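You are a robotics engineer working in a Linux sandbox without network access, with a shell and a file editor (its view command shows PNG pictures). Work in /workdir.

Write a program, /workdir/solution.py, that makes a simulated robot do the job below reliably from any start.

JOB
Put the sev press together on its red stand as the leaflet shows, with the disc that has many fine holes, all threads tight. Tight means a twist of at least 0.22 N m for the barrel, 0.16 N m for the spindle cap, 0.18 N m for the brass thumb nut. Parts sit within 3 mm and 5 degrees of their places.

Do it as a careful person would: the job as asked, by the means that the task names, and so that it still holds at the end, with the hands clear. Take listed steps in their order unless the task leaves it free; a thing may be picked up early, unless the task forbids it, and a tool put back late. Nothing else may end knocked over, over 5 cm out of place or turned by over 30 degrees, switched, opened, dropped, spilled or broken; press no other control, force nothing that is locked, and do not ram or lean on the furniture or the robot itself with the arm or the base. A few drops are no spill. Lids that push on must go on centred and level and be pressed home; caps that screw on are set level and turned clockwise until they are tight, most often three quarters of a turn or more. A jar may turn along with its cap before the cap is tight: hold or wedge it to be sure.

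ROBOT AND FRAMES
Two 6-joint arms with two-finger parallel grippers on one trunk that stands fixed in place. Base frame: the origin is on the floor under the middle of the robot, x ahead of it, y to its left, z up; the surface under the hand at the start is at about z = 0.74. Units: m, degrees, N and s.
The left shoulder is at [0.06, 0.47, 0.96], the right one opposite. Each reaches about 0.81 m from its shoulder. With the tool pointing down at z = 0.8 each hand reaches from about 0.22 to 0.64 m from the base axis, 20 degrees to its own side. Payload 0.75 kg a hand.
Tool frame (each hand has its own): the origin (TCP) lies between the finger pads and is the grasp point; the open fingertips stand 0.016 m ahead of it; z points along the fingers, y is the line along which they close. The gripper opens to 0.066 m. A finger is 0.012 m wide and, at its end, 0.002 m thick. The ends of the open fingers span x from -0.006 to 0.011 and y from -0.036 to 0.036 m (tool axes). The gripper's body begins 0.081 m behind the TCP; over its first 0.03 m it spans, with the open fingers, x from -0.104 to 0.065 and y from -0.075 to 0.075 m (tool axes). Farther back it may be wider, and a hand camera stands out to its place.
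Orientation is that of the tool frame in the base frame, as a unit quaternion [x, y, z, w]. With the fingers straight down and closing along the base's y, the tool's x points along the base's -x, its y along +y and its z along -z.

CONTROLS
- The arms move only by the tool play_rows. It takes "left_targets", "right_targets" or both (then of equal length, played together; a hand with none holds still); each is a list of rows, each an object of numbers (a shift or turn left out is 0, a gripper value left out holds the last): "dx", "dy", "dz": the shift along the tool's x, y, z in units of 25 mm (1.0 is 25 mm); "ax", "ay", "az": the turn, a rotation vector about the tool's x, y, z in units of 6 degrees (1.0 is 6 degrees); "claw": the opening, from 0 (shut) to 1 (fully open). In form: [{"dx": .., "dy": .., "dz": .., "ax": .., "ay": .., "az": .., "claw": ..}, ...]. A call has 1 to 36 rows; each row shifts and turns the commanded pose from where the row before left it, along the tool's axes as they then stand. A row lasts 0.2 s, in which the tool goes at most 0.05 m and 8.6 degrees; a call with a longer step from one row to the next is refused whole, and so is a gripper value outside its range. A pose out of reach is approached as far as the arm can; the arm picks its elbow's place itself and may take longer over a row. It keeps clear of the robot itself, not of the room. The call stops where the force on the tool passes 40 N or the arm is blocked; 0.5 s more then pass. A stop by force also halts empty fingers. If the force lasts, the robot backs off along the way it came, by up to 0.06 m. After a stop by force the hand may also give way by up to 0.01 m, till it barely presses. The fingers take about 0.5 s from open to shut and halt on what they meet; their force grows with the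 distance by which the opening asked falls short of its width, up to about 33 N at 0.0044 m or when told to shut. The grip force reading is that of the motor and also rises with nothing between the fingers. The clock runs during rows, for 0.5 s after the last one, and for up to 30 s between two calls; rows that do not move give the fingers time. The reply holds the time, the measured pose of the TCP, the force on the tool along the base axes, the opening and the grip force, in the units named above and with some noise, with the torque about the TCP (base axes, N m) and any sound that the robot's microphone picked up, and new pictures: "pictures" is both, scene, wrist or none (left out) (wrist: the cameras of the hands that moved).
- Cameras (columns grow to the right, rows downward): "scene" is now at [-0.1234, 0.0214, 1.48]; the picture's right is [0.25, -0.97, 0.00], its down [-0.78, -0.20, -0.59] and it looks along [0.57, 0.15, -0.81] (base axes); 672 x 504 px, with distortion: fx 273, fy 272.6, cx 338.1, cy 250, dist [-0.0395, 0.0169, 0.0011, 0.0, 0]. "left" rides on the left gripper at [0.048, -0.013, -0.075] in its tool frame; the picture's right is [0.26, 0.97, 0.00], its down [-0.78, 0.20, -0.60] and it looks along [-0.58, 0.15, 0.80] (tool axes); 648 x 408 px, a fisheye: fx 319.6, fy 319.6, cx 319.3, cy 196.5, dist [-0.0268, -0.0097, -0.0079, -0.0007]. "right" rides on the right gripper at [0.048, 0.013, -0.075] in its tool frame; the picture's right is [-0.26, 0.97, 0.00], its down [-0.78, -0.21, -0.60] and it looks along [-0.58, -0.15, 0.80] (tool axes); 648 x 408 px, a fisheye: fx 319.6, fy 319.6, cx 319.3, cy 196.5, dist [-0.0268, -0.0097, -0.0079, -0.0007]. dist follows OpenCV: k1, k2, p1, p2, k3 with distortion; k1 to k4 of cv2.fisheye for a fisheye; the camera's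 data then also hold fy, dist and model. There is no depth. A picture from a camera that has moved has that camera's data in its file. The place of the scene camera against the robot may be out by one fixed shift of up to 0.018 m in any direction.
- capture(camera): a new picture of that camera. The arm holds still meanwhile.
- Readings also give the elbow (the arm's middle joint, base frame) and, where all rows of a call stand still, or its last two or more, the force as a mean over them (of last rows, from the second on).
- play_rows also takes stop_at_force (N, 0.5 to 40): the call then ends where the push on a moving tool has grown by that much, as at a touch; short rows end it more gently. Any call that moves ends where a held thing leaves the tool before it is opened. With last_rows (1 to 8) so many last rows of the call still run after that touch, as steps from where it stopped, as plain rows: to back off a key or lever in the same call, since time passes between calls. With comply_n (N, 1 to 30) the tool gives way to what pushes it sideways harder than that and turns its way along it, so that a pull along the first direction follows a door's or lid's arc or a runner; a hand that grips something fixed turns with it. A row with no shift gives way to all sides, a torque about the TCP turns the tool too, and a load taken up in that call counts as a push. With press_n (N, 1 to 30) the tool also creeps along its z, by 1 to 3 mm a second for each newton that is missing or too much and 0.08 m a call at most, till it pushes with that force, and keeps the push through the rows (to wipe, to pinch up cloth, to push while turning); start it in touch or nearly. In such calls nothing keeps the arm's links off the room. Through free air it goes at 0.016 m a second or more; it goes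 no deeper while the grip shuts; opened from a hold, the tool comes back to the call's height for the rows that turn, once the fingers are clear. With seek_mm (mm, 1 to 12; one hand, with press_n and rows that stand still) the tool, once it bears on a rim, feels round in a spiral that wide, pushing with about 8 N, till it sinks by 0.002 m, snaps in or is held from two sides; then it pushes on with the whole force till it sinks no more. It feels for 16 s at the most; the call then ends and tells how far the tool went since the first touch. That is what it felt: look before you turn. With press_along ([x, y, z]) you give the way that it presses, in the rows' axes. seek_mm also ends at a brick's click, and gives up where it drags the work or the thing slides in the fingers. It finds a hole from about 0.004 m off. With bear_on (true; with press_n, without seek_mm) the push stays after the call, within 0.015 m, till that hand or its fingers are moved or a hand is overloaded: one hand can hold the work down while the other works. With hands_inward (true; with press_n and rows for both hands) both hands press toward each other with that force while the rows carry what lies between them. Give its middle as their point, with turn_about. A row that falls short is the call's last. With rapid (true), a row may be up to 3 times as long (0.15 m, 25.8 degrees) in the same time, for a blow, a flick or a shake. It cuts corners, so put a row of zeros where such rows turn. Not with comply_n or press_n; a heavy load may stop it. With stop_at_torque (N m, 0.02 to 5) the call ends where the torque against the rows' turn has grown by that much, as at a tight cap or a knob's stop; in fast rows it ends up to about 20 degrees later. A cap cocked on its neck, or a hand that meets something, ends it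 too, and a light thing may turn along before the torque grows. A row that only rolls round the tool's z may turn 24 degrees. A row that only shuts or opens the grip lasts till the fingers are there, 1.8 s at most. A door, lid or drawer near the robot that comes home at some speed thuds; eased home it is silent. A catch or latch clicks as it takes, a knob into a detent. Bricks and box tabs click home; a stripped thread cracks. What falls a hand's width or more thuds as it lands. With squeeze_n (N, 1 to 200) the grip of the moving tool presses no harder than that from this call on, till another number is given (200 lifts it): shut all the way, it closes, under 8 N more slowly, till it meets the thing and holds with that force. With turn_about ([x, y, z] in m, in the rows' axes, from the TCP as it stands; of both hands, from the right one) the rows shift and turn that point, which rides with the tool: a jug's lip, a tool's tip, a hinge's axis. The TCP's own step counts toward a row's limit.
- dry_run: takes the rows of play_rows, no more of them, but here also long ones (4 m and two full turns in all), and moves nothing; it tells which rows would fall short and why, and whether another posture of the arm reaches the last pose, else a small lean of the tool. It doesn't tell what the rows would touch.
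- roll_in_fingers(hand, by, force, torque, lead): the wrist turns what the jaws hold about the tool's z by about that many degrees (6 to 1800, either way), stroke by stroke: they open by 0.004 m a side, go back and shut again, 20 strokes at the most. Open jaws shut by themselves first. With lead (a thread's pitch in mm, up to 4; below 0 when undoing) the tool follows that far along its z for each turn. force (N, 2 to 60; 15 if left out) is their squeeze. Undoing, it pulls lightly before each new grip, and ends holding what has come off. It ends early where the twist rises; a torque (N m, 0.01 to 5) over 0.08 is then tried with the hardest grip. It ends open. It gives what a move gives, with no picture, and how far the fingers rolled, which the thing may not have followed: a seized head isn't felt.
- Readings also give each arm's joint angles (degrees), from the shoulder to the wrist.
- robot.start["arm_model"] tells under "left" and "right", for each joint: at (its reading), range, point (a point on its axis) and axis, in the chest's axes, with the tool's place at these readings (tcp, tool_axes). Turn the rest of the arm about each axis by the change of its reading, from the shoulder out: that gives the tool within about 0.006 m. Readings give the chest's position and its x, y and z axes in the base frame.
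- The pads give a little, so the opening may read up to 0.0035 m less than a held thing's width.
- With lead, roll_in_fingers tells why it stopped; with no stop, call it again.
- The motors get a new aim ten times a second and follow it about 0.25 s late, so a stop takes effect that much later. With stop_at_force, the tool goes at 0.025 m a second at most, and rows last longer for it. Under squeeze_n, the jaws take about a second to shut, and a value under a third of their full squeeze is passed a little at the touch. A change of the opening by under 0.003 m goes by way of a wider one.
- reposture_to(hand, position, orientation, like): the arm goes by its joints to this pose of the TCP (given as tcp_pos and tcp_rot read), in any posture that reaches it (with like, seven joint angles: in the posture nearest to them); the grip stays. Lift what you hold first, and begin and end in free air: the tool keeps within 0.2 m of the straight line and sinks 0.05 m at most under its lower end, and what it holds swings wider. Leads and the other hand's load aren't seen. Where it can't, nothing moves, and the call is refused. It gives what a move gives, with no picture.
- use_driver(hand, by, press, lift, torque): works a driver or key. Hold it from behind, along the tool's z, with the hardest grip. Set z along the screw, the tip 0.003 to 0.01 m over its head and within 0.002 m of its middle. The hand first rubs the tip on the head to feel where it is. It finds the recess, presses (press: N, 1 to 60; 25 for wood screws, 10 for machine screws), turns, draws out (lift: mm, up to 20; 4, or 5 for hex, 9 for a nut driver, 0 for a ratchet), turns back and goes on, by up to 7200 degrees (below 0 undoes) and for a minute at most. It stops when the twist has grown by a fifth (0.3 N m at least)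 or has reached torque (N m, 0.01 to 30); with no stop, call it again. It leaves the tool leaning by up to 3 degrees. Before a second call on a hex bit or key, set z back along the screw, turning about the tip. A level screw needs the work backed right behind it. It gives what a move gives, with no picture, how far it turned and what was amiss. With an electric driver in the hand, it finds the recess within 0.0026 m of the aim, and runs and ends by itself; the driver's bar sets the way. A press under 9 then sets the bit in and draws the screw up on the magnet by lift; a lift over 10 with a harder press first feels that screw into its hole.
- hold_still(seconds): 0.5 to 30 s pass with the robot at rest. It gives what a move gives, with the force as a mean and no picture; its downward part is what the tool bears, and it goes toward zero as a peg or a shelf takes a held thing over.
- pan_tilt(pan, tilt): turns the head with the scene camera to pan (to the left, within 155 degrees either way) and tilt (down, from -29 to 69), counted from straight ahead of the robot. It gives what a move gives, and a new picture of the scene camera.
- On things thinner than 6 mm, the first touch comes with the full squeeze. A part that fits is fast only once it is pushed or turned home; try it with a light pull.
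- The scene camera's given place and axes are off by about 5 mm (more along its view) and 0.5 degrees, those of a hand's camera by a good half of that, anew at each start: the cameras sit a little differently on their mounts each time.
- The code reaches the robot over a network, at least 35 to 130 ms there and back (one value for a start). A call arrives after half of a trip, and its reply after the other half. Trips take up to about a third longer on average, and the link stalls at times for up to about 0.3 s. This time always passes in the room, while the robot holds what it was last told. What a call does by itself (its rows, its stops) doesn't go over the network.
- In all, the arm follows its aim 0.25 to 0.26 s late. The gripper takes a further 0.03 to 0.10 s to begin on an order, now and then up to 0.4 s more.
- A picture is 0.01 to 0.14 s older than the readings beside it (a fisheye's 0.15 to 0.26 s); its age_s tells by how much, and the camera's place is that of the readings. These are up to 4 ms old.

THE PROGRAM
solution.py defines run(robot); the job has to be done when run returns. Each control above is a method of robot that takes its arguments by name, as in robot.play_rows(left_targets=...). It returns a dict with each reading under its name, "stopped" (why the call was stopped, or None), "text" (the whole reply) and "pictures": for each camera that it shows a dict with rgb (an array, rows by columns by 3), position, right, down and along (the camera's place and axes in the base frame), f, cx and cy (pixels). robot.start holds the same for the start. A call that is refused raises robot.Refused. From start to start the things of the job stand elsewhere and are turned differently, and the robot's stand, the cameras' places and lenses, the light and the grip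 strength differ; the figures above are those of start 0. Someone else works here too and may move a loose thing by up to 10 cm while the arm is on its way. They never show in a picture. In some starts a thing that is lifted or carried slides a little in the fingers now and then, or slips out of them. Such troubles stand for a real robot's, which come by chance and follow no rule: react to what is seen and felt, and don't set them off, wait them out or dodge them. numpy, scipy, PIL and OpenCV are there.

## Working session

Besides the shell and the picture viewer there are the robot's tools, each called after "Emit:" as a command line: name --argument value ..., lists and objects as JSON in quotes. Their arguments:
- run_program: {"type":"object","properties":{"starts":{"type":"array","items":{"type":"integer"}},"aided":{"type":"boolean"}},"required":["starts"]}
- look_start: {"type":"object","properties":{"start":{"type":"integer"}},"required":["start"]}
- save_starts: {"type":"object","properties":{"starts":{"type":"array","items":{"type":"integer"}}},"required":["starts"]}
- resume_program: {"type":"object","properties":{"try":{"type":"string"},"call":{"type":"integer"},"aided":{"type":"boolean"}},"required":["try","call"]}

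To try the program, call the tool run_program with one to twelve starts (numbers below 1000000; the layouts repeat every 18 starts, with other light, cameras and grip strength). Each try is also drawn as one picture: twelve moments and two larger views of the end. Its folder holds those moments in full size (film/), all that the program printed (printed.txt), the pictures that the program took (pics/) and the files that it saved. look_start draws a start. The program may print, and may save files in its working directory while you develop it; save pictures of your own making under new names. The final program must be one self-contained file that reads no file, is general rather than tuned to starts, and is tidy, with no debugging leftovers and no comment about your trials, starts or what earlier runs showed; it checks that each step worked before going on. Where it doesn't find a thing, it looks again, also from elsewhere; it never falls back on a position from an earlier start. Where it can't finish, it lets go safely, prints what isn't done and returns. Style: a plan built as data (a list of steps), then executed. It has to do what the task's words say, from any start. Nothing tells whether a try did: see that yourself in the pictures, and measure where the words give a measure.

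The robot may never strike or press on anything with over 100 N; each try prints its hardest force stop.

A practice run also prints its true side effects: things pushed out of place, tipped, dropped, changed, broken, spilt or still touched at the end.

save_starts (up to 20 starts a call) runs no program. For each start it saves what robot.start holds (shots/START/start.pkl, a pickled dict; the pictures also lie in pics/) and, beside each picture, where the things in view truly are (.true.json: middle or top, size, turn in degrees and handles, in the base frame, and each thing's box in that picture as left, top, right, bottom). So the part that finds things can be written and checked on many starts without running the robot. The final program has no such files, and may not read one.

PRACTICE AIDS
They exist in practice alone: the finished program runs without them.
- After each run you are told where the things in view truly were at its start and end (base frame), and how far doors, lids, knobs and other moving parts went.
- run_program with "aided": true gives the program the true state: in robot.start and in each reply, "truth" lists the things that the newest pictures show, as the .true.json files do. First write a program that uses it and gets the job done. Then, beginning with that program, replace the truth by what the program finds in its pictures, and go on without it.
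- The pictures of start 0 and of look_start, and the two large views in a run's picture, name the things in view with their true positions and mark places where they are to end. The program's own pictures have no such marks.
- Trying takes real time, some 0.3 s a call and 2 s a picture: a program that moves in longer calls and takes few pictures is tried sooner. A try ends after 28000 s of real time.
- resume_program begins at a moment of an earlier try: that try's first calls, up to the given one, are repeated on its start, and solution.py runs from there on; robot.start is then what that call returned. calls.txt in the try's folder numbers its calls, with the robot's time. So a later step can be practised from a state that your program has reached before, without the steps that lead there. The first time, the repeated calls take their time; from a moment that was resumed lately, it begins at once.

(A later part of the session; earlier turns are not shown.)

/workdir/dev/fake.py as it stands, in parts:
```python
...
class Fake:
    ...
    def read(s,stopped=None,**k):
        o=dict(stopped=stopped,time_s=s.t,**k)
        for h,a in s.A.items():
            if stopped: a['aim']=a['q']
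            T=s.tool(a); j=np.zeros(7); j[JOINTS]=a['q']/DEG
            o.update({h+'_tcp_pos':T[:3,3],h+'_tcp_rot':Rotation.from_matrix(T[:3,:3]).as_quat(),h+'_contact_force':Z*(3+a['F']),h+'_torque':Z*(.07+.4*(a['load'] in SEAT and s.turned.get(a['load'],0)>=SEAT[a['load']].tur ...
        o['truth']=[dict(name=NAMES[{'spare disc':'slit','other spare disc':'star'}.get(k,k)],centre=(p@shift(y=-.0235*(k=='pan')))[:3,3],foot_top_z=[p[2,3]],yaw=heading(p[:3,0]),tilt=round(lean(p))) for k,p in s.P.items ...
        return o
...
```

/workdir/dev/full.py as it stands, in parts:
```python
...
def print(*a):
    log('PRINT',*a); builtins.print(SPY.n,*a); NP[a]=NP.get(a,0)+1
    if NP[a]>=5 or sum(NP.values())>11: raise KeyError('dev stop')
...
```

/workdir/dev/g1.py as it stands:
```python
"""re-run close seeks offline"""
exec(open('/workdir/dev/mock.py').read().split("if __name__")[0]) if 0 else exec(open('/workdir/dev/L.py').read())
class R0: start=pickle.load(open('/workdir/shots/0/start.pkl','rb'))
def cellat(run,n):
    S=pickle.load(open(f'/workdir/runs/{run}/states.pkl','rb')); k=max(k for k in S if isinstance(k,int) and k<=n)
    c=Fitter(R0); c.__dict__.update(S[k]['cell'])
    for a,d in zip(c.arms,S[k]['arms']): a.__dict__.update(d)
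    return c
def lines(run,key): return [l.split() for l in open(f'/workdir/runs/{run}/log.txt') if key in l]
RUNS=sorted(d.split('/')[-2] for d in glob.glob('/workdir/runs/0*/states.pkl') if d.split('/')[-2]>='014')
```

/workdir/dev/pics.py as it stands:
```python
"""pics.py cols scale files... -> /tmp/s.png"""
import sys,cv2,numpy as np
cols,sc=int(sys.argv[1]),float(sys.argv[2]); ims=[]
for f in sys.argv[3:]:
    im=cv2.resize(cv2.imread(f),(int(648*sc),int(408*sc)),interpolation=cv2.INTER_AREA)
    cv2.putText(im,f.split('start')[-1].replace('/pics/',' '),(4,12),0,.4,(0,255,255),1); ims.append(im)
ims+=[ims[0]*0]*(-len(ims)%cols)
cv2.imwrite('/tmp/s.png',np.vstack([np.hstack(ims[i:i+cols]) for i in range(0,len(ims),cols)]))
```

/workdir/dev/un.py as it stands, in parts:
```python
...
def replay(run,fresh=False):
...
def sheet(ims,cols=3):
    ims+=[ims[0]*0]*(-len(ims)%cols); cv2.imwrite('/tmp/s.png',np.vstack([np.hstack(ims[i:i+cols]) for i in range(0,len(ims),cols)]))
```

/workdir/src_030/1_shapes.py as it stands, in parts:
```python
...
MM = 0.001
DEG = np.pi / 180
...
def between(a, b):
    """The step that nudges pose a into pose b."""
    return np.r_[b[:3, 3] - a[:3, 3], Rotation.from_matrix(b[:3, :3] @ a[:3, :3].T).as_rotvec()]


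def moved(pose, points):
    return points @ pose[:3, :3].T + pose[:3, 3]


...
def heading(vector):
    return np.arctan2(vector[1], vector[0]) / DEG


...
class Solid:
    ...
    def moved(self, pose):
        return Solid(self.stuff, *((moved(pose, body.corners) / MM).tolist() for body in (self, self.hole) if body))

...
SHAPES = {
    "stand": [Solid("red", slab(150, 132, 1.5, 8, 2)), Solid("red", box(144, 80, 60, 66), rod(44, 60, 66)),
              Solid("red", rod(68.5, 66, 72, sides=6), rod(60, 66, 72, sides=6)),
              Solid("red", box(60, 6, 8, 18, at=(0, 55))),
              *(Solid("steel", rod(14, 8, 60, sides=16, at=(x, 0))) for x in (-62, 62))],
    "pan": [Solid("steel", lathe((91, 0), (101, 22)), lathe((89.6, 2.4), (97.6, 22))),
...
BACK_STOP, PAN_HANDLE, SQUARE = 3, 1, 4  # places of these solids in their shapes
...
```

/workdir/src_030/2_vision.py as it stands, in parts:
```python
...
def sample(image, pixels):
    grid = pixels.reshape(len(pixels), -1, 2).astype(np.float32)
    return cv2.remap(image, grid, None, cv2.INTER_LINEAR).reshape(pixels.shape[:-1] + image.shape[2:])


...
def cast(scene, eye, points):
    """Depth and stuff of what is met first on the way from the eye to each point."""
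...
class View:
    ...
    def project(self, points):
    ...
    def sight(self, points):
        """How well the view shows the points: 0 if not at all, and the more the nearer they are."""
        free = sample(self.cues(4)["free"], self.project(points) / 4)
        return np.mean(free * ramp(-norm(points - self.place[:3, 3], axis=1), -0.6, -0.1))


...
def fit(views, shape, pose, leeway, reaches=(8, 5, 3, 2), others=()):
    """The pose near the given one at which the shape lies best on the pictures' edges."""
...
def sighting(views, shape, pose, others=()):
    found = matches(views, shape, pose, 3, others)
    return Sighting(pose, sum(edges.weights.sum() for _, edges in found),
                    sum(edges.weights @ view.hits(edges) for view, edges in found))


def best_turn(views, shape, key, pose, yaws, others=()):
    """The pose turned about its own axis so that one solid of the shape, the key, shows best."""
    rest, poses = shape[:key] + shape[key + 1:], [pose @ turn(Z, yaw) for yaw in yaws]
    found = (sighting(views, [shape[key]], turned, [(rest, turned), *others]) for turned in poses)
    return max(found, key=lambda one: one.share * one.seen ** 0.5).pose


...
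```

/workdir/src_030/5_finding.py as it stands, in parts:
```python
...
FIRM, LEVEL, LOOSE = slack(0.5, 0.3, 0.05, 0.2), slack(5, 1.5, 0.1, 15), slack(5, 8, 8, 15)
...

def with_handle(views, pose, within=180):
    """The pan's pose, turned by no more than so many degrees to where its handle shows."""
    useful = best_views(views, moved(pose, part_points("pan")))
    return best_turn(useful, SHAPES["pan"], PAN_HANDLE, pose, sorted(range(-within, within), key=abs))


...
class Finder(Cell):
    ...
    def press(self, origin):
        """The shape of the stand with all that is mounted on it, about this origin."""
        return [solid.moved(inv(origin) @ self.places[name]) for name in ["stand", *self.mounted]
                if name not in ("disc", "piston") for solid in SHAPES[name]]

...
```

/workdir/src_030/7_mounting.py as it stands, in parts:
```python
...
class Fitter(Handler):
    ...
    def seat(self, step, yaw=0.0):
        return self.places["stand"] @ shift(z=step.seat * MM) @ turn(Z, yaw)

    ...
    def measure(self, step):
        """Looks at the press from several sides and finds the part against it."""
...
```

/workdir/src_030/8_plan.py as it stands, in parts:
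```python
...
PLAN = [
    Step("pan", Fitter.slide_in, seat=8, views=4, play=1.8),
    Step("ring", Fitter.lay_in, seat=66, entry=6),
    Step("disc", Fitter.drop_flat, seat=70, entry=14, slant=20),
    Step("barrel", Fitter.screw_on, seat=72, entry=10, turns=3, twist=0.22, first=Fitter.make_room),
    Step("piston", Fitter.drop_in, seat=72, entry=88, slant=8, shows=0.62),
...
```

Emit:
run_program --starts '[155,156,157,158,159,160,161,162]'

```text
start 155: the program ran to its end; ended at 2193 s after 1286 calls; force stops 0; side effects: none; picture: runs/036_start155/film.png
truly, at the start (base frame, m): press stand middle [0.478, 0.068, 0.776], turned -100.0 degrees; catch pan middle [0.508, 0.34, 0.755], turned 87.0 degrees; six-sided ring middle [0.328, 0.12, 0.748], turned 85.0 degrees; fine-holed disc middle [0.373, 0.333, 0.759], turned -95.0 degrees; piston middle [0.487, -0.249, 0.76], turned -9.0 degrees; cross handle middle [0.359, -0.303, 0.756], turned 100.0 degrees; barrel middle [0.59, -0.216, 0.784], turned 168.0 degrees; spindle cap middle [0.46, -0.347, 0.784], turned 174.0 degrees; brass thumb nut middle [0.326, -0.01, 0.749], turned 68.0 degrees; slit disc middle [0.366, 0.255, 0.759], turned -95.0 degrees; grey tray middle [0.439, -0.175, 0.748], turned -90.0 degrees; green tray middle [0.445, 0.326, 0.749], turned -95.0 degrees; star disc middle [0.38, 0.411, 0.759], turned -95.0 degrees; leaflet middle [0.715, 0.093, 0.873], turned -88.0 degrees
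truly, at the end (base frame, m): press stand middle [0.476, 0.068, 0.776], turned -104.0 degrees; catch pan middle [0.452, 0.074, 0.759], turned -104.0 degrees; six-sided ring middle [0.476, 0.068, 0.814], turned 133.0 degrees; cross handle middle [0.475, 0.068, 0.963], turned 160.0 degrees; barrel middle [0.476, 0.068, 0.856], turned -85.0 degrees; spindle cap middle [0.476, 0.068, 0.932], turned -109.0 degrees; brass thumb nut middle [0.476, 0.068, 0.976], turned 140.0 degrees; star disc middle [0.38, 0.411, 0.759], turned -95.0 degrees; folded yellow t-shirt middle [0.483, -0.659, 0.77], turned -89.0 degrees; folded yellow t-shirt middle [0.487, -0.655, 0.75], turned -91.0 degrees; green tray middle [0.445, 0.327, 0.749], turned -95.0 degrees; slit disc middle [0.366, 0.255, 0.759], turned -95.0 degrees
The sev press is put together.

start 156: the program ran to its end; ended at 2231 s after 1120 calls; force stops 0; side effects: none; picture: runs/036_start156/film.png
truly, at the start (base frame, m): press stand middle [0.428, 0.059, 0.776], turned -93.0 degrees; catch pan middle [0.444, 0.298, 0.755], turned 90.0 degrees; six-sided ring middle [0.288, 0.077, 0.748], turned -165.0 degrees; fine-holed disc middle [0.305, 0.287, 0.759], turned -74.0 degrees; piston middle [0.421, -0.353, 0.756], turned -132.0 degrees; cross handle middle [0.293, -0.296, 0.756], turned 66.0 degrees; barrel middle [0.448, -0.102, 0.788], turned -18.0 degrees; spindle cap middle [0.433, -0.197, 0.788], turned -166.0 degrees; brass thumb nut middle [0.372, -0.067, 0.753], turned -2.0 degrees; grey tray middle [0.389, -0.175, 0.748], turned -90.0 degrees; slit disc middle [0.326, 0.212, 0.759], turned -74.0 degrees; green tray middle [0.374, 0.307, 0.749], turned -74.0 degrees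; star disc middle [0.284, 0.363, 0.759], turned -74.0 degrees; leaflet middle [0.673, 0.053, 0.873], turned -102.0 degrees
truly, at the end (base frame, m): press stand middle [0.429, 0.06, 0.776], turned -94.0 degrees; catch pan middle [0.406, 0.062, 0.759], turned -94.0 degrees; six-sided ring middle [0.429, 0.06, 0.814], turned -36.0 degrees; cross handle middle [0.429, 0.06, 0.963], turned 91.0 degrees; barrel middle [0.429, 0.06, 0.856], turned 148.0 degrees; spindle cap middle [0.429, 0.06, 0.932], turned 1.0 degrees; brass thumb nut middle [0.429, 0.06, 0.976], turned -42.0 degrees; folded yellow t-shirt middle [0.433, -0.659, 0.77], turned -89.0 degrees; folded yellow t-shirt middle [0.437, -0.655, 0.75], turned -91.0 degrees; star disc middle [0.284, 0.363, 0.759], turned -74.0 degrees; green tray middle [0.374, 0.307, 0.749], turned -74.0 degrees; slit disc middle [0.326, 0.212, 0.759], turned -74.0 degrees; blue basket middle [0.664, -0.688, 0.757], turned 0.0 degrees
Trouble: the piston is no longer where it was; trying again.
Trouble: the left arm was stopped on its way: stopped in row 11 (left hand): the held thing left the tool; the commanded pose is now the measured one; trying again.
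Trouble: the left arm was stopped on its way: stopped in row 8 (left hand): the held thing left the tool; the commanded pose is now the measured one; trying again.
Trouble: the nut sits askew in the fingers; trying again.
The sev press is put together.

start 157: the program ran to its end; ended at 2030 s after 986 calls; force stops 0; side effects: none; picture: runs/036_start157/film.png
truly, at the start (base frame, m): press stand middle [0.373, 0.169, 0.776], turned 17.0 degrees; catch pan middle [0.489, 0.467, 0.755], turned 6.0 degrees; six-sided ring middle [0.439, 0.0, 0.752], turned -90.0 degrees; fine-holed disc middle [0.376, 0.425, 0.759], turned -84.0 degrees; piston middle [0.403, -0.156, 0.76], turned 155.0 degrees; cross handle middle [0.309, -0.075, 0.747], turned 85.0 degrees; barrel middle [0.438, -0.245, 0.784], turned -65.0 degrees; spindle cap middle [0.625, -0.13, 0.784], turned -96.0 degrees; brass thumb nut middle [0.507, 0.102, 0.749], turned 167.0 degrees; grey tray middle [0.439, -0.075, 0.748], turned -90.0 degrees; slit disc middle [0.384, 0.347, 0.759], turned -84.0 degrees; leaflet middle [0.704, 0.149, 0.873], turned -95.0 degrees
truly, at the end (base frame, m): press stand middle [0.374, 0.169, 0.776], turned 17.0 degrees; catch pan middle [0.381, 0.144, 0.759], turned 17.0 degrees; six-sided ring middle [0.374, 0.169, 0.814], turned -106.0 degrees; cross handle middle [0.374, 0.169, 0.963], turned 162.0 degrees; barrel middle [0.374, 0.169, 0.856], turned 21.0 degrees; spindle cap middle [0.374, 0.169, 0.932], turned -18.0 degrees; brass thumb nut middle [0.374, 0.169, 0.976], turned 144.0 degrees; star disc middle [0.368, 0.502, 0.759], turned -84.0 degrees; folded yellow t-shirt middle [0.483, -0.559, 0.77], turned -89.0 degrees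; folded yellow t-shirt middle [0.487, -0.555, 0.75], turned -91.0 degrees; green tray middle [0.448, 0.432, 0.749], turned -84.0 degrees; slit disc middle [0.384, 0.347, 0.759], turned -84.0 degrees
Trouble: the pan slipped out of the fingers; trying again.
The sev press is put together.

start 158: the program ran to its end; ended at 2178 s after 1039 calls; force stops 0; side effects: none; picture: runs/036_start158/film.png
truly, at the start (base frame, m): press stand middle [0.473, 0.18, 0.776], turned -174.0 degrees; catch pan middle [0.478, 0.453, 0.755], turned 9.0 degrees; six-sided ring middle [0.439, 0.0, 0.752], turned -90.0 degrees; fine-holed disc middle [0.367, 0.405, 0.759], turned -81.0 degrees; piston middle [0.293, -0.151, 0.756], turned 71.0 degrees; cross handle middle [0.364, -0.03, 0.76], turned -90.0 degrees; barrel middle [0.518, -0.026, 0.788], turned 80.0 degrees; spindle cap middle [0.463, -0.116, 0.788], turned -90.0 degrees; brass thumb nut middle [0.348, 0.133, 0.749], turned 2.0 degrees; slit disc middle [0.378, 0.328, 0.759], turned -81.0 degrees; green tray middle [0.438, 0.416, 0.749], turned -81.0 degrees; grey tray middle [0.439, -0.075, 0.748], turned -90.0 degrees; star disc middle [0.355, 0.482, 0.759], turned -81.0 degrees; leaflet middle [0.722, 0.12, 0.873], turned -98.0 degrees
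truly, at the end (base frame, m): press stand middle [0.459, 0.131, 0.776], turned -176.0 degrees; catch pan middle [0.457, 0.154, 0.759], turned -176.0 degrees; six-sided ring middle [0.459, 0.131, 0.814], turned -119.0 degrees; cross handle middle [0.459, 0.132, 0.963], turned -46.0 degrees; barrel middle [0.459, 0.131, 0.856], turned -58.0 degrees; spindle cap middle [0.459, 0.131, 0.932], turned 45.0 degrees; brass thumb nut middle [0.459, 0.131, 0.976], turned 7.0 degrees; star disc middle [0.355, 0.482, 0.759], turned -81.0 degrees; folded yellow t-shirt middle [0.483, -0.559, 0.77], turned -89.0 degrees; folded yellow t-shirt middle [0.487, -0.555, 0.75], turned -91.0 degrees; green tray middle [0.438, 0.416, 0.749], turned -81.0 degrees; slit disc middle [0.378, 0.328, 0.759], turned -81.0 degrees
Trouble: the pan has slid in the fingers; trying again.
Trouble: the piston slipped out of the fingers; trying again.
The sev press is put together.

start 159: the program ran to its end; ended at 3766 s after 1485 calls; force stops 0; side effects: none; picture: runs/036_start159/film.png
truly, at the start (base frame, m): press stand middle [0.363, 0.216, 0.776], turned 39.0 degrees; catch pan middle [0.429, 0.428, 0.755], turned 17.0 degrees; six-sided ring middle [0.368, 0.051, 0.752], turned -91.0 degrees; fine-holed disc middle [0.322, 0.46, 0.759], turned -87.0 degrees; piston middle [0.541, -0.079, 0.756], turned 34.0 degrees; cross handle middle [0.293, 0.022, 0.76], turned -91.0 degrees; barrel middle [0.293, -0.208, 0.784], turned -162.0 degrees; spindle cap middle [0.378, -0.098, 0.788], turned 103.0 degrees; brass thumb nut middle [0.431, -0.205, 0.749], turned -80.0 degrees; slit disc middle [0.325, 0.382, 0.759], turned -87.0 degrees; grey tray middle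 [0.368, -0.024, 0.748], turned -91.0 degrees; leaflet middle [0.652, 0.256, 0.873], turned -87.0 degrees; green tray middle [0.394, 0.463, 0.749], turned -87.0 degrees; folded yellow t-shirt middle [0.433, -0.509, 0.77], turned -89.0 degrees; folded yellow t-shirt middle [0.437, -0.505, 0.75], turned -91.0 degrees; star disc middle [0.319, 0.538, 0.759], turned -87.0 degrees
truly, at the end (base frame, m): press stand middle [0.362, 0.216, 0.776], turned 38.0 degrees; catch pan middle [0.382, 0.207, 0.759], turned 57.0 degrees; six-sided ring middle [0.362, 0.216, 0.814], turned -84.0 degrees; cross handle middle [0.362, 0.216, 0.963], turned -80.0 degrees; barrel middle [0.362, 0.216, 0.856], turned 16.0 degrees; spindle cap middle [0.362, 0.216, 0.932], turned 11.0 degrees; brass thumb nut middle [0.362, 0.216, 0.976], turned 3.0 degrees; star disc middle [0.319, 0.538, 0.759], turned -87.0 degrees; folded yellow t-shirt middle [0.433, -0.509, 0.77], turned -89.0 degrees; green tray middle [0.394, 0.463, 0.749], turned -87.0 degrees; folded yellow t-shirt middle [0.437, -0.505, 0.75], turned -91.0 degrees; slit disc middle [0.325, 0.382, 0.759], turned -87.0 degrees; blue basket middle [0.664, -0.538, 0.757], turned 0.0 degrees
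Trouble: the left arm was stopped on its way: stopped in row 15 (left hand): the held thing left the tool; the commanded pose is now the measured one; trying again.
Trouble: the left arm was stopped on its way: stopped in row 5 (left hand): the held thing left the tool; the commanded pose is now the measured one; trying again.
Trouble: the cap slid far in the fingers; trying again.
Trouble: the nut slipped out of the fingers; trying again.
Trouble: the nut slipped out of the fingers; trying again.
Trouble: the fingers missed the pan; trying again.
Trouble: the fingers missed the pan; trying again.
Trouble: the fingers missed the pan; trying again.
Trouble: the fingers missed the pan; trying again.
Trouble: the fingers missed the pan; trying again.
Trouble: the fingers missed the pan; trying again.
Trouble: the fingers missed the pan; trying again.
Trouble: the fingers missed the pan; trying again.
Trouble: the fingers missed the pan; trying again.
Trouble: the fingers missed the pan; trying again.
Trouble: the fingers missed the pan; trying again.
Trouble: the fingers missed the pan; trying again.
Giving up: the pan could not be mounted. Still to be mounted, tightened or checked: pan.

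start 160: the program ran to its end; ended at 1977 s after 990 calls; force stops 1, the hardest at 40 N; side effects: none; picture: runs/036_start160/film.png
truly, at the start (base frame, m): press stand middle [0.376, 0.222, 0.776], turned -120.0 degrees; catch pan middle [0.413, 0.537, 0.755], turned 17.0 degrees; six-sided ring middle [0.538, -0.041, 0.748], turned -180.0 degrees; fine-holed disc middle [0.311, 0.472, 0.759], turned -73.0 degrees; piston middle [0.463, 0.034, 0.76], turned -141.0 degrees; cross handle middle [0.386, -0.015, 0.751], turned 84.0 degrees; barrel middle [0.27, -0.198, 0.784], turned -60.0 degrees; spindle cap middle [0.459, -0.095, 0.788], turned -90.0 degrees; brass thumb nut middle [0.47, -0.199, 0.749], turned -173.0 degrees; grey tray middle [0.389, -0.025, 0.748], turned -90.0 degrees; slit disc middle [0.334, 0.398, 0.759], turned -73.0 degrees; leaflet middle [0.666, 0.254, 0.873], turned -84.0 degrees
truly, at the end (base frame, m): press stand middle [0.376, 0.222, 0.776], turned -120.0 degrees; catch pan middle [0.356, 0.235, 0.759], turned -120.0 degrees; six-sided ring middle [0.376, 0.222, 0.814], turned -3.0 degrees; cross handle middle [0.376, 0.222, 0.963], turned 137.0 degrees; barrel middle [0.376, 0.222, 0.856], turned 130.0 degrees; spindle cap middle [0.376, 0.222, 0.932], turned 47.0 degrees; brass thumb nut middle [0.376, 0.222, 0.976], turned 0.0 degrees; star disc middle [0.288, 0.547, 0.759], turned -73.0 degrees; folded yellow t-shirt middle [0.433, -0.509, 0.77], turned -89.0 degrees; green tray middle [0.38, 0.494, 0.749], turned -73.0 degrees; folded yellow t-shirt middle [0.437, -0.505, 0.75], turned -91.0 degrees; slit disc middle [0.334, 0.398, 0.759], turned -73.0 degrees; blue basket middle [0.664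, -0.538, 0.757], turned 0.0 degrees
Trouble: the left arm was stopped on its way: stopped in row 7 (left hand): the force on the tool passed its limit at 40 N (the readings are from after the stop); the commanded pose is now the measured one; trying again.
The sev press is put together.

start 161: the program ran to its end; ended at 2024 s after 991 calls; force stops 0; side effects: none; picture: runs/036_start161/film.png
truly, at the start (base frame, m): press stand middle [0.444, 0.196, 0.776], turned 92.0 degrees; catch pan middle [0.496, 0.431, 0.755], turned 178.0 degrees; six-sided ring middle [0.439, 0.0, 0.752], turned -90.0 degrees; fine-holed disc middle [0.389, 0.436, 0.759], turned -94.0 degrees; piston middle [0.469, 0.074, 0.756], turned -4.0 degrees; cross handle middle [0.34, -0.214, 0.75], turned -12.0 degrees; barrel middle [0.627, -0.129, 0.784], turned -168.0 degrees; spindle cap middle [0.509, -0.254, 0.784], turned -4.0 degrees; brass thumb nut middle [0.352, -0.08, 0.753], turned -61.0 degrees; grey tray middle [0.439, -0.075, 0.748], turned -90.0 degrees; slit disc middle [0.383, 0.358, 0.759], turned -94.0 degrees; green tray middle [0.461, 0.431, 0.749], turned -94.0 degrees; leaflet middle [0.707, 0.167, 0.873], turned -88.0 degrees
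truly, at the end (base frame, m): press stand middle [0.445, 0.197, 0.776], turned 92.0 degrees; catch pan middle [0.468, 0.199, 0.759], turned 93.0 degrees; six-sided ring middle [0.445, 0.197, 0.814], turned -91.0 degrees; cross handle middle [0.444, 0.196, 0.963], turned -48.0 degrees; barrel middle [0.445, 0.197, 0.856], turned 73.0 degrees; spindle cap middle [0.445, 0.197, 0.932], turned 131.0 degrees; brass thumb nut middle [0.445, 0.197, 0.976], turned 124.0 degrees; star disc middle [0.395, 0.514, 0.759], turned -94.0 degrees; folded yellow t-shirt middle [0.483, -0.559, 0.77], turned -89.0 degrees; folded yellow t-shirt middle [0.487, -0.555, 0.75], turned -91.0 degrees; green tray middle [0.461, 0.431, 0.749], turned -94.0 degrees; slit disc middle [0.383, 0.358, 0.759], turned -94.0 degrees
Trouble: the pan doesn't sit right; trying again.
Trouble: the nut is no longer where it was; trying again.
The sev press is put together.

start 162: the program ran to its end; ended at 1826 s after 928 calls; force stops 0; side effects: none; picture: runs/036_start162/film.png
truly, at the start (base frame, m): press stand middle [0.491, 0.263, 0.776], turned 169.0 degrees; catch pan middle [0.52, 0.485, 0.755], turned 6.0 degrees; six-sided ring middle [0.319, 0.238, 0.748], turned 112.0 degrees; fine-holed disc middle [0.391, 0.524, 0.759], turned -94.0 degrees; piston middle [0.302, -0.107, 0.756], turned 86.0 degrees; cross handle middle [0.308, 0.043, 0.747], turned -91.0 degrees; barrel middle [0.513, 0.067, 0.788], turned 91.0 degrees; spindle cap middle [0.591, -0.06, 0.784], turned -177.0 degrees; brass thumb nut middle [0.431, -0.043, 0.753], turned -105.0 degrees; grey tray middle [0.439, 0.025, 0.748], turned -90.0 degrees; slit disc middle [0.386, 0.446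, 0.759], turned -94.0 degrees; green tray middle [0.463, 0.519, 0.749], turned -94.0 degrees; star disc middle [0.396, 0.602, 0.759], turned -94.0 degrees; leaflet middle [0.721, 0.28, 0.873], turned -96.0 degrees
truly, at the end (base frame, m): press stand middle [0.492, 0.263, 0.776], turned 168.0 degrees; catch pan middle [0.497, 0.286, 0.759], turned 168.0 degrees; six-sided ring middle [0.492, 0.263, 0.814], turned 105.0 degrees; cross handle middle [0.492, 0.264, 0.963], turned -78.0 degrees; barrel middle [0.492, 0.263, 0.856], turned 180.0 degrees; spindle cap middle [0.492, 0.263, 0.932], turned 14.0 degrees; brass thumb nut middle [0.492, 0.263, 0.976], turned 39.0 degrees; star disc middle [0.396, 0.602, 0.759], turned -94.0 degrees; slit disc middle [0.386, 0.446, 0.759], turned -94.0 degrees; green tray middle [0.463, 0.519, 0.749], turned -94.0 degrees; folded yellow t-shirt middle [0.483, -0.459, 0.77], turned -89.0 degrees; folded yellow t-shirt middle [0.487, -0.455, 0.75], turned -91.0 degrees
The sev press is put together.
```

```bash
cd /workdir; cd runs/036_start159/pics; ls | grep png | sort -n | sed 's/.png//; s/_left/L/; s/_right/R/' | tr '\n' ' ' | sed 's/.* \(7[0-9][0-9]L\) 8/\1 8/' | cut -c1-1500
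```

```text
799L 810L 812L 814L 853L 855L 858R 860R 862R 864R 878L 880L 884R 886R 888R 890R 905L 907L 910R 912R 915R 917R 928R 930R 940R 942R 946L 948L 957L 960L 962L 985L 996L 1007L 1020L 1035L 1047L 1060L 1073L 1075L 1077L 1079L 1081L 1083L 1089L 1120L 1135L 1137L 1139L 1141L 1143L 1145L 1148L 1150L 1152L 1154L 1171L 1173L 1175L 1177L 1179L 1181L 1184L 1186L 1188L 1190L 1206L 1208L 1210L 1212L 1214L 1216L 1219L 1221L 1223L 1225L 1240L 1242L 1244L 1246L 1248L 1250L 1252L 1255L 1257L 1259L 1275L 1277L 1279L 1281L 1283L 1285L 1287L 1289L 1292L 1294L 1310L 1312L 1314L 1316L 1318L 1320L 1322L 1324L 1326L 1328L 1347L 1349L 1351L 1353L 1355L 1357L 1359L 1361L 1363L 1365L 1380L 1382L 1384L 1386L 1388L 1390L 1393L 1395L 1397L 1399L 1417L 1419L 1421L 1423L 1425L 1427L 1429L 1431L 1433L 1435L 1455L 1457L 1459L 1461L 1463L 1465L 1467L 1469L 1471L 1473L 1489L 1491L 1493L 1495L 1497L 1500L 1502L 1504L 1506L 1508L 1523L 1525L 1527L 1529L 1531L 1533L 1535L 1537L 1539L 1541L 
```

Emit:
save_starts --starts '[159]'

```text
shots/159: start.pkl, pics/000_scene.true.json, pics/000_right.true.json, pics/000_left.true.json
```

View /workdir/runs/036_start159/film.png

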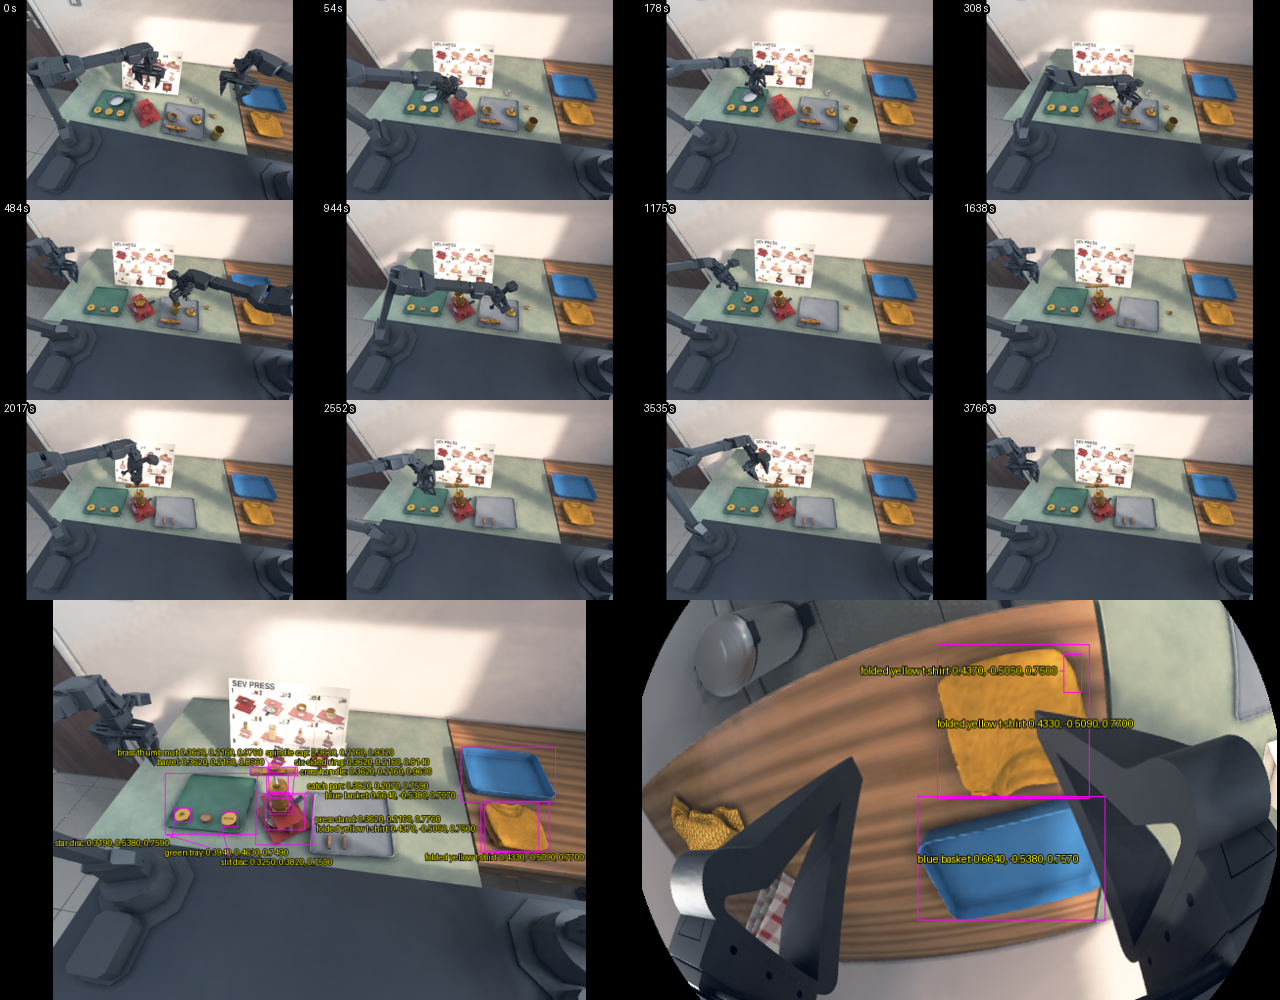

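```bash
cd /workdir && export OPENBLAS_NUM_THREADS=1 && cat /tmp/p1.py | head -40; cd runs/036_start159/pics && python3 /workdir/dev/pics.py 3 0.66 853_left.png 878_left.png 884_right.png 888_right.png 905_left.png 910_right.png 915_right.png 928_right.png 1073_left.png 1139_left.png 1141_left.png 1143_left.png 1145_left.png 1175_left.png 1177_left.png
```

```text
exec(open('/workdir/dev/un.py').read())
c,V=replay('030_start145')
st=c.places['stand']; print(st[:3,3],heading(st[:3,0]))
step=PLAN[-1]
def meas(ns):
    vs=[V(n) for n in ns]
    c.close_views=lambda *a,**k:vs
    f=c.measure(step); e=between(np.eye(4),inv(c.seat(step))@f.pose)
    print(ns,round(f.share,2),round(f.due),(e[:3]/MM).round(1),(e[3:]/DEG).round(1), (c.places['stand'][:2,3]/MM).round(1),round(heading(c.places['stand'][:3,0]),1))
    return vs,f
c.places['pan']=c.seat(step)
meas([140,142,145,147]); meas([156,158,160,163]); meas([183,185,187,190])
for s,y in zip(PLAN[1:8],(-4,0,149,0,-79,-80,-15)):
    c.places[s.part]=c.seat(s,y+61); c.mounted.append(s.part)
ims=[]
for ns in ([1259,1262,1264],[1266,1268,1270],[1278,1280,1282],[1284,1286,1288],[1296,1299,1301],[1303,1305,1307]):
    vs,f=meas(ns)
```

View /tmp/s.png

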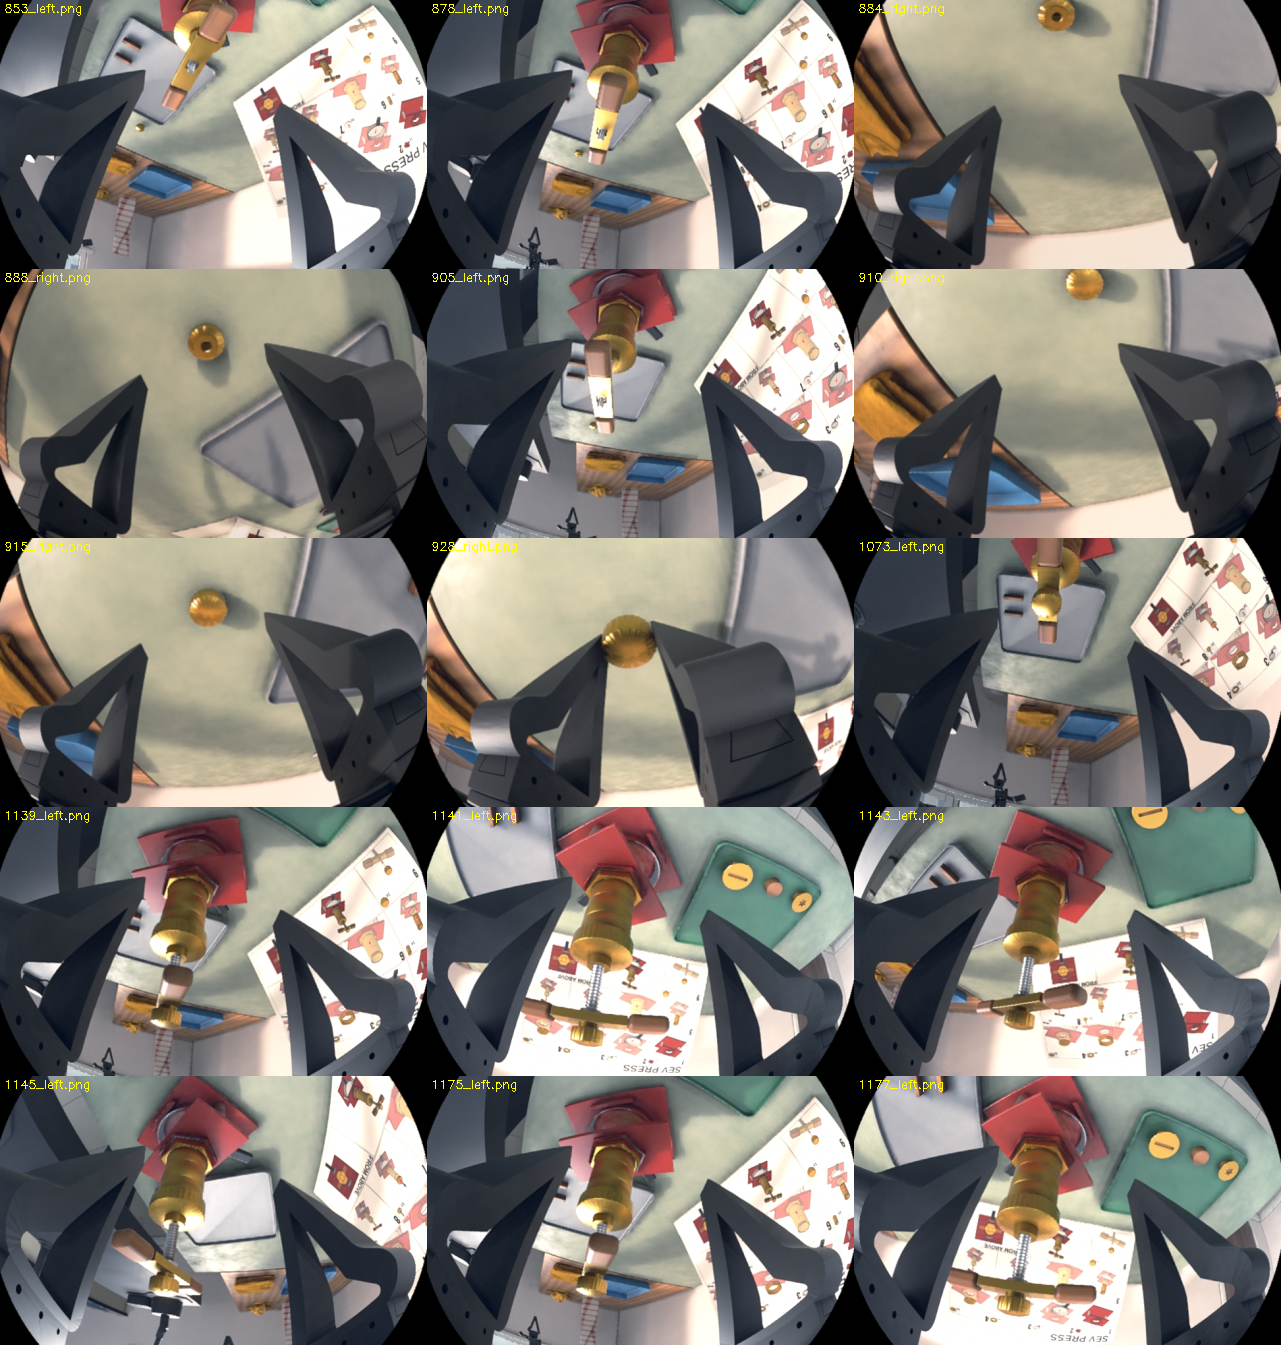

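```bash
cd /workdir && export OPENBLAS_NUM_THREADS=1 && sed -n '/^def best_turn/,/^def /p' src/2_vision.py; grep -n "PAN_HANDLE" src/*.py; sed -n '/^def search/,/^def /p' src/2_vision.py; cat > /tmp/p3.py <<'E'
exec(open('/workdir/dev/un.py').read())
run='036_start159'
c,V=replay(run)
st=c.places['stand']; print(st[:3,3],heading(st[:3,0]))
step=PLAN[-1]
def meas(ns):
    vs=[V(n) for n in ns]
    c.close_views=lambda *a,**k:vs
    f=c.measure(step); e=between(np.eye(4),inv(c.seat(step))@f.pose)
    w=with_handle(vs,f.pose,45)
    print(ns,round(f.share,2),round(f.due),(e[:3]/MM).round(1),(e[3:]/DEG).round(1),'with_handle',round(heading((inv(c.seat(step))@w)[:3,0]),1))
    return vs,f
c.places['pan']=c.seat(step)
for s,y in zip(PLAN[1:8],(-84,0,16,0,11,-80,3)):
    c.places[s.part]=c.seat(s,y-38); c.mounted.append(s.part)
ims=[]
for ns in ([1139,1141,1143,1145],[1148,1150,1152,1154],[1175,1177,1179,1181],[1184,1186,1188,1190],[1210,1212,1214,1216],[1527,1529,1531,1533],[1535,1537,1539,1541]):
    vs,f=meas(ns)
N=sorted(int(f.split('/')[-1].split('_')[0]) for f in glob.glob(f'/workdir/runs/{run}/pics/*t.png'))
S=c.seat(step); tiles=[]
pts=np.array([[[x*MM,-y*MM,.022] for x in np.arange(-60,60,.75)] for y in np.arange(30,120,.75)])
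for n in N:
    if n<130 or n>1200: continue
    v=V(n); h=moved(S,np.array([[x*MM,-85*MM,.022] for x in range(-10,40,5)]))
    d=cast([(c.press(S),S)] if n>500 else [(SHAPES['stand'],st)],v.place[:3,3],h)[0]
    if v.sight(h)>.15 and (d>norm(h-v.place[:3,3],axis=1)).mean()>.85:
        im=np.ascontiguousarray(sample(v.rgb,v.project(moved(S,pts)))[...,::-1]); im=(im/im.max()*255).astype(np.uint8); cv2.putText(im,str(n),(0,15),0,.5,(0,255,255)); cv2.line(im,(80,90),(80,120),(255,0,0)); tiles.append(im)
sheet(tiles[:48] if len(tiles)<49 else [tiles[i] for i in np.linspace(0,len(tiles)-1,48).astype(int)],8)
E
time python3 /tmp/p3.py
```

```text
def best_turn(views, shape, key, pose, yaws, others=()):
    """The pose turned about its own axis so that one solid of the shape, the key, shows best."""
    rest, poses = shape[:key] + shape[key + 1:], [pose @ turn(Z, yaw) for yaw in yaws]
    found = (sighting(views, [shape[key]], turned, [(rest, turned), *others]) for turned in poses)
    return max(found, key=lambda one: one.share * one.seen ** 0.5).pose


def grid(radius, step):
src/1_shapes.py:212:BACK_STOP, PAN_HANDLE, SQUARE = 3, 1, 4  # places of these solids in their shapes
src/5_finding.py:40:    return best_turn(useful, SHAPES["pan"], PAN_HANDLE, pose, sorted(range(-within, within), key=abs))
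def search(views, shape, poses, radius, step, leeway, count=4, others=()):
    """The best sighting of the shape within the radius of any of the poses."""
    fits = [fit(views, shape, pose, leeway, others=others)
            for pose in likeliest(peaks(views, shape, poses, grid(radius, step), step), count)]
    return max((sighting(views, shape, pose, others) for pose in fits), key=lambda found: found.share)
cal True
[0.367  0.2191 0.7398] 39.87390692481063
[1139, 1141, 1143, 1145] 0.46 149 [1.8 3.2 0.7] [ 0.   0.  -0.5] with_handle 17.5
[1148, 1150, 1152, 1154] 0.48 151 [2.2 3.  0.5] [-0.   0.  -2.2] with_handle -6.2
[1175, 1177, 1179, 1181] 0.52 147 [1.3 3.6 0.8] [-0.   0.  -4.8] with_handle 18.2
[1184, 1186, 1188, 1190] 0.51 149 [1.5 3.4 0.5] [-0.   0.  -5.8] with_handle -10.8
[1210, 1212, 1214, 1216] 0.49 145 [1.3 3.5 0.6] [ 0.  0. -7.] with_handle 19.0
[1527, 1529, 1531, 1533] 0.52 145 [1.4 3.5 0.7] [ 0.   0.  -5.9] with_handle 19.1
[1535, 1537, 1539, 1541] 0.49 149 [1.5 3.5 0.6] [ 0.   0.  -6.3] with_handle 18.7
real	4m4.788s
user	3m59.790s
sys	0m1.724s
```

View /tmp/s.png

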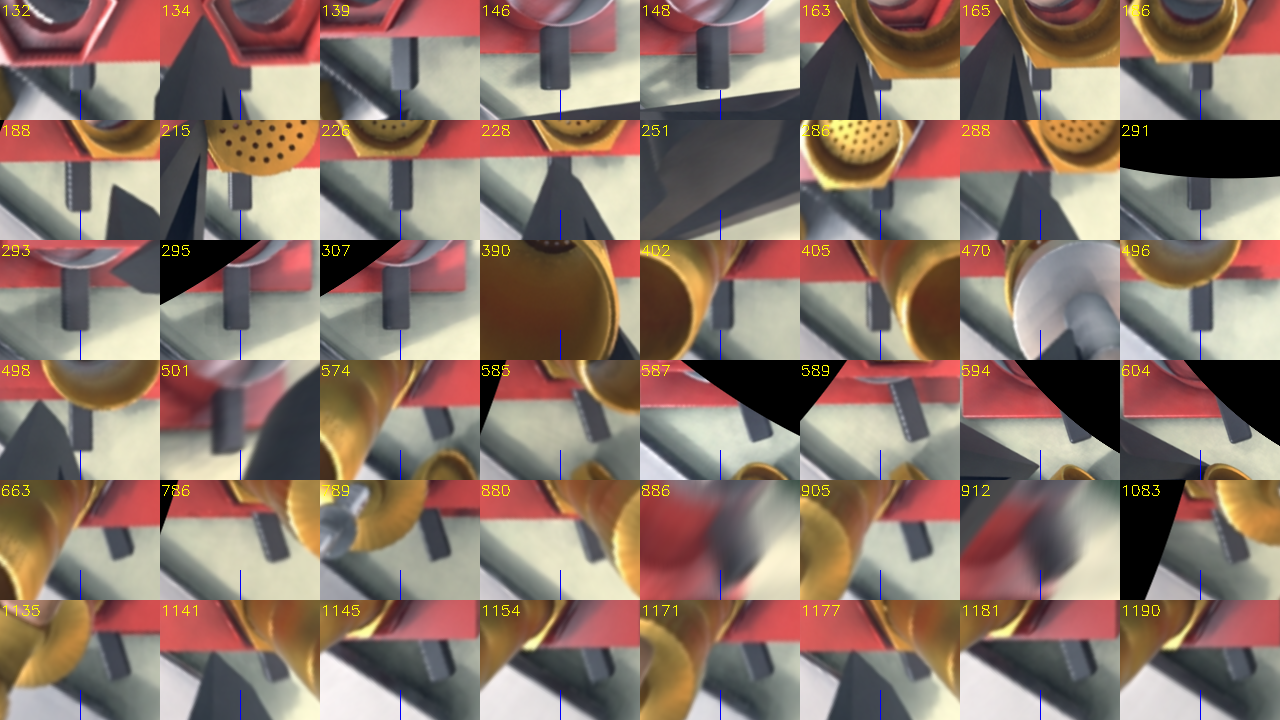

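```bash
cd /workdir && export OPENBLAS_NUM_THREADS=1 && cat > /tmp/p4.py <<'E'
exec(open('/workdir/dev/un.py').read())
import time
def go(run,yaws,sy,groups):
    c,V=replay(run); step=PLAN[-1]
    N=sorted(int(f.split('/')[-1].split('_')[0]) for f in glob.glob(f'/workdir/runs/{run}/pics/*t.png'))
    c.places['pan']=c.seat(step)
    for s,y in zip(PLAN[1:8],yaws):
        c.places[s.part]=c.seat(s,y-sy); c.mounted.append(s.part)
    for ns in groups or [N[-4:]]:
        vs=[V(n) for n in ns]; c.close_views=lambda *a,**k:vs; c.places['pan']=c.seat(step)
        f=c.measure(step); seat=c.seat(step); others=[(c.press(seat),seat)]; shape=SHAPES['pan']; t=time.time()
        tu=best_turn(vs,shape,PAN_HANDLE,f.pose,range(-60,61,2),others)
        r=sighting(vs,shape,fit(vs,shape,tu,LEVEL,others=others),others)
        def d(f):
            h=sighting(vs,shape[1:],f.pose,[(shape[:1],f.pose),*others]); e=between(np.eye(4),inv(seat)@f.pose)
            return f'{f.share:.2f}/{f.due:.0f} ev{f.evidence:.0f} h{h.share:.2f}/{h.due:.0f} {(e[:2]/MM).round(1)} {e[5]/DEG:.1f}'
        print(run[-3:],ns[0],d(f),'|',round(heading((inv(seat)@tu)[:3,0])),d(r),f'{time.time()-t:.0f}s',flush=True)
if sys.argv[1]=='a': go('036_start159',(-84,0,16,0,11,-80,3),38,([1139,1141,1143,1145],[1148,1150,1152,1154],[1175,1177,1179,1181],[1184,1186,1188,1190],[1210,1212,1214,1216],[1527,1529,1531,1533]))
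else:
    go('030_start145',(-4,0,149,0,-79,-80,-15),-61,([1259,1262,1264,1266],[1278,1280,1282,1284],[1296,1299,1301,1303]))
    go('032_start154',(142,0,20,0,86,-4,161),85,None)
    go('032_start153',(-65,0,-40,0,133,132,-30),177,None)
E
(timeout 170 python3 /tmp/p4.py a > /tmp/f1.txt 2>&1 & timeout 170 python3 /tmp/p4.py b > /tmp/f2.txt 2>&1; wait); cat /tmp/f1.txt /tmp/f2.txt
```

```text
159 1139 0.46/149 ev10 h0.08/15 [1.8 3.2] -0.5 | 17 0.54/153 ev22 h0.54/32 [1.4 3.5] 17.2 1s
159 1148 0.48/149 ev13 h0.18/13 [2.2 3. ] 1.8 | 16 0.53/158 ev22 h0.54/27 [2.3 3. ] 16.5 1s
159 1175 0.47/151 ev12 h0.09/22 [1.3 3.5] 1.8 | 18 0.54/149 ev22 h0.62/30 [0.9 3.8] 18.7 1s
159 1184 0.51/143 ev16 h0.02/13 [1.5 3.4] 1.0 | 17 0.56/147 ev24 h0.58/25 [1.5 3.4] 17.8 1s
159 1210 0.47/147 ev11 h0.04/15 [1.3 3.5] -2.8 | 19 0.68/119 ev35 h0.59/28 [0.8 3.8] 18.7 1s
159 1527 0.50/148 ev15 h0.01/15 [1.4 3.5] -1.6 | 18 0.53/149 ev21 h0.55/30 [1.2 3.7] 18.6 2s
145 1259 0.59/137 ev27 h0.64/70 [-0.9 -2.1] 2.2 | 2 0.57/135 ev25 h0.63/70 [-1.  -2.1] 2.2 1s
145 1278 0.59/137 ev27 h0.62/70 [-0.7 -2.1] 2.0 | 2 0.59/137 ev27 h0.62/70 [-0.8 -2.1] 2.0 1s
145 1296 0.55/141 ev22 h0.60/71 [-0.9 -1.9] 2.3 | 2 0.55/141 ev22 h0.61/71 [-0.9 -1.9] 2.4 1s
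154 1252 0.72/105 ev35 h0.86/44 [-0.6 -0.6] 0.4 | 0 0.62/119 ev27 h0.90/44 [-1.2 -1. ] 0.4 1s
cal True
153 1173 0.60/206 ev43 h0.70/111 [-0.4 -0.6] -0.3 | 0 0.60/206 ev43 h0.70/111 [-0.4 -0.6] -0.3 2s
```

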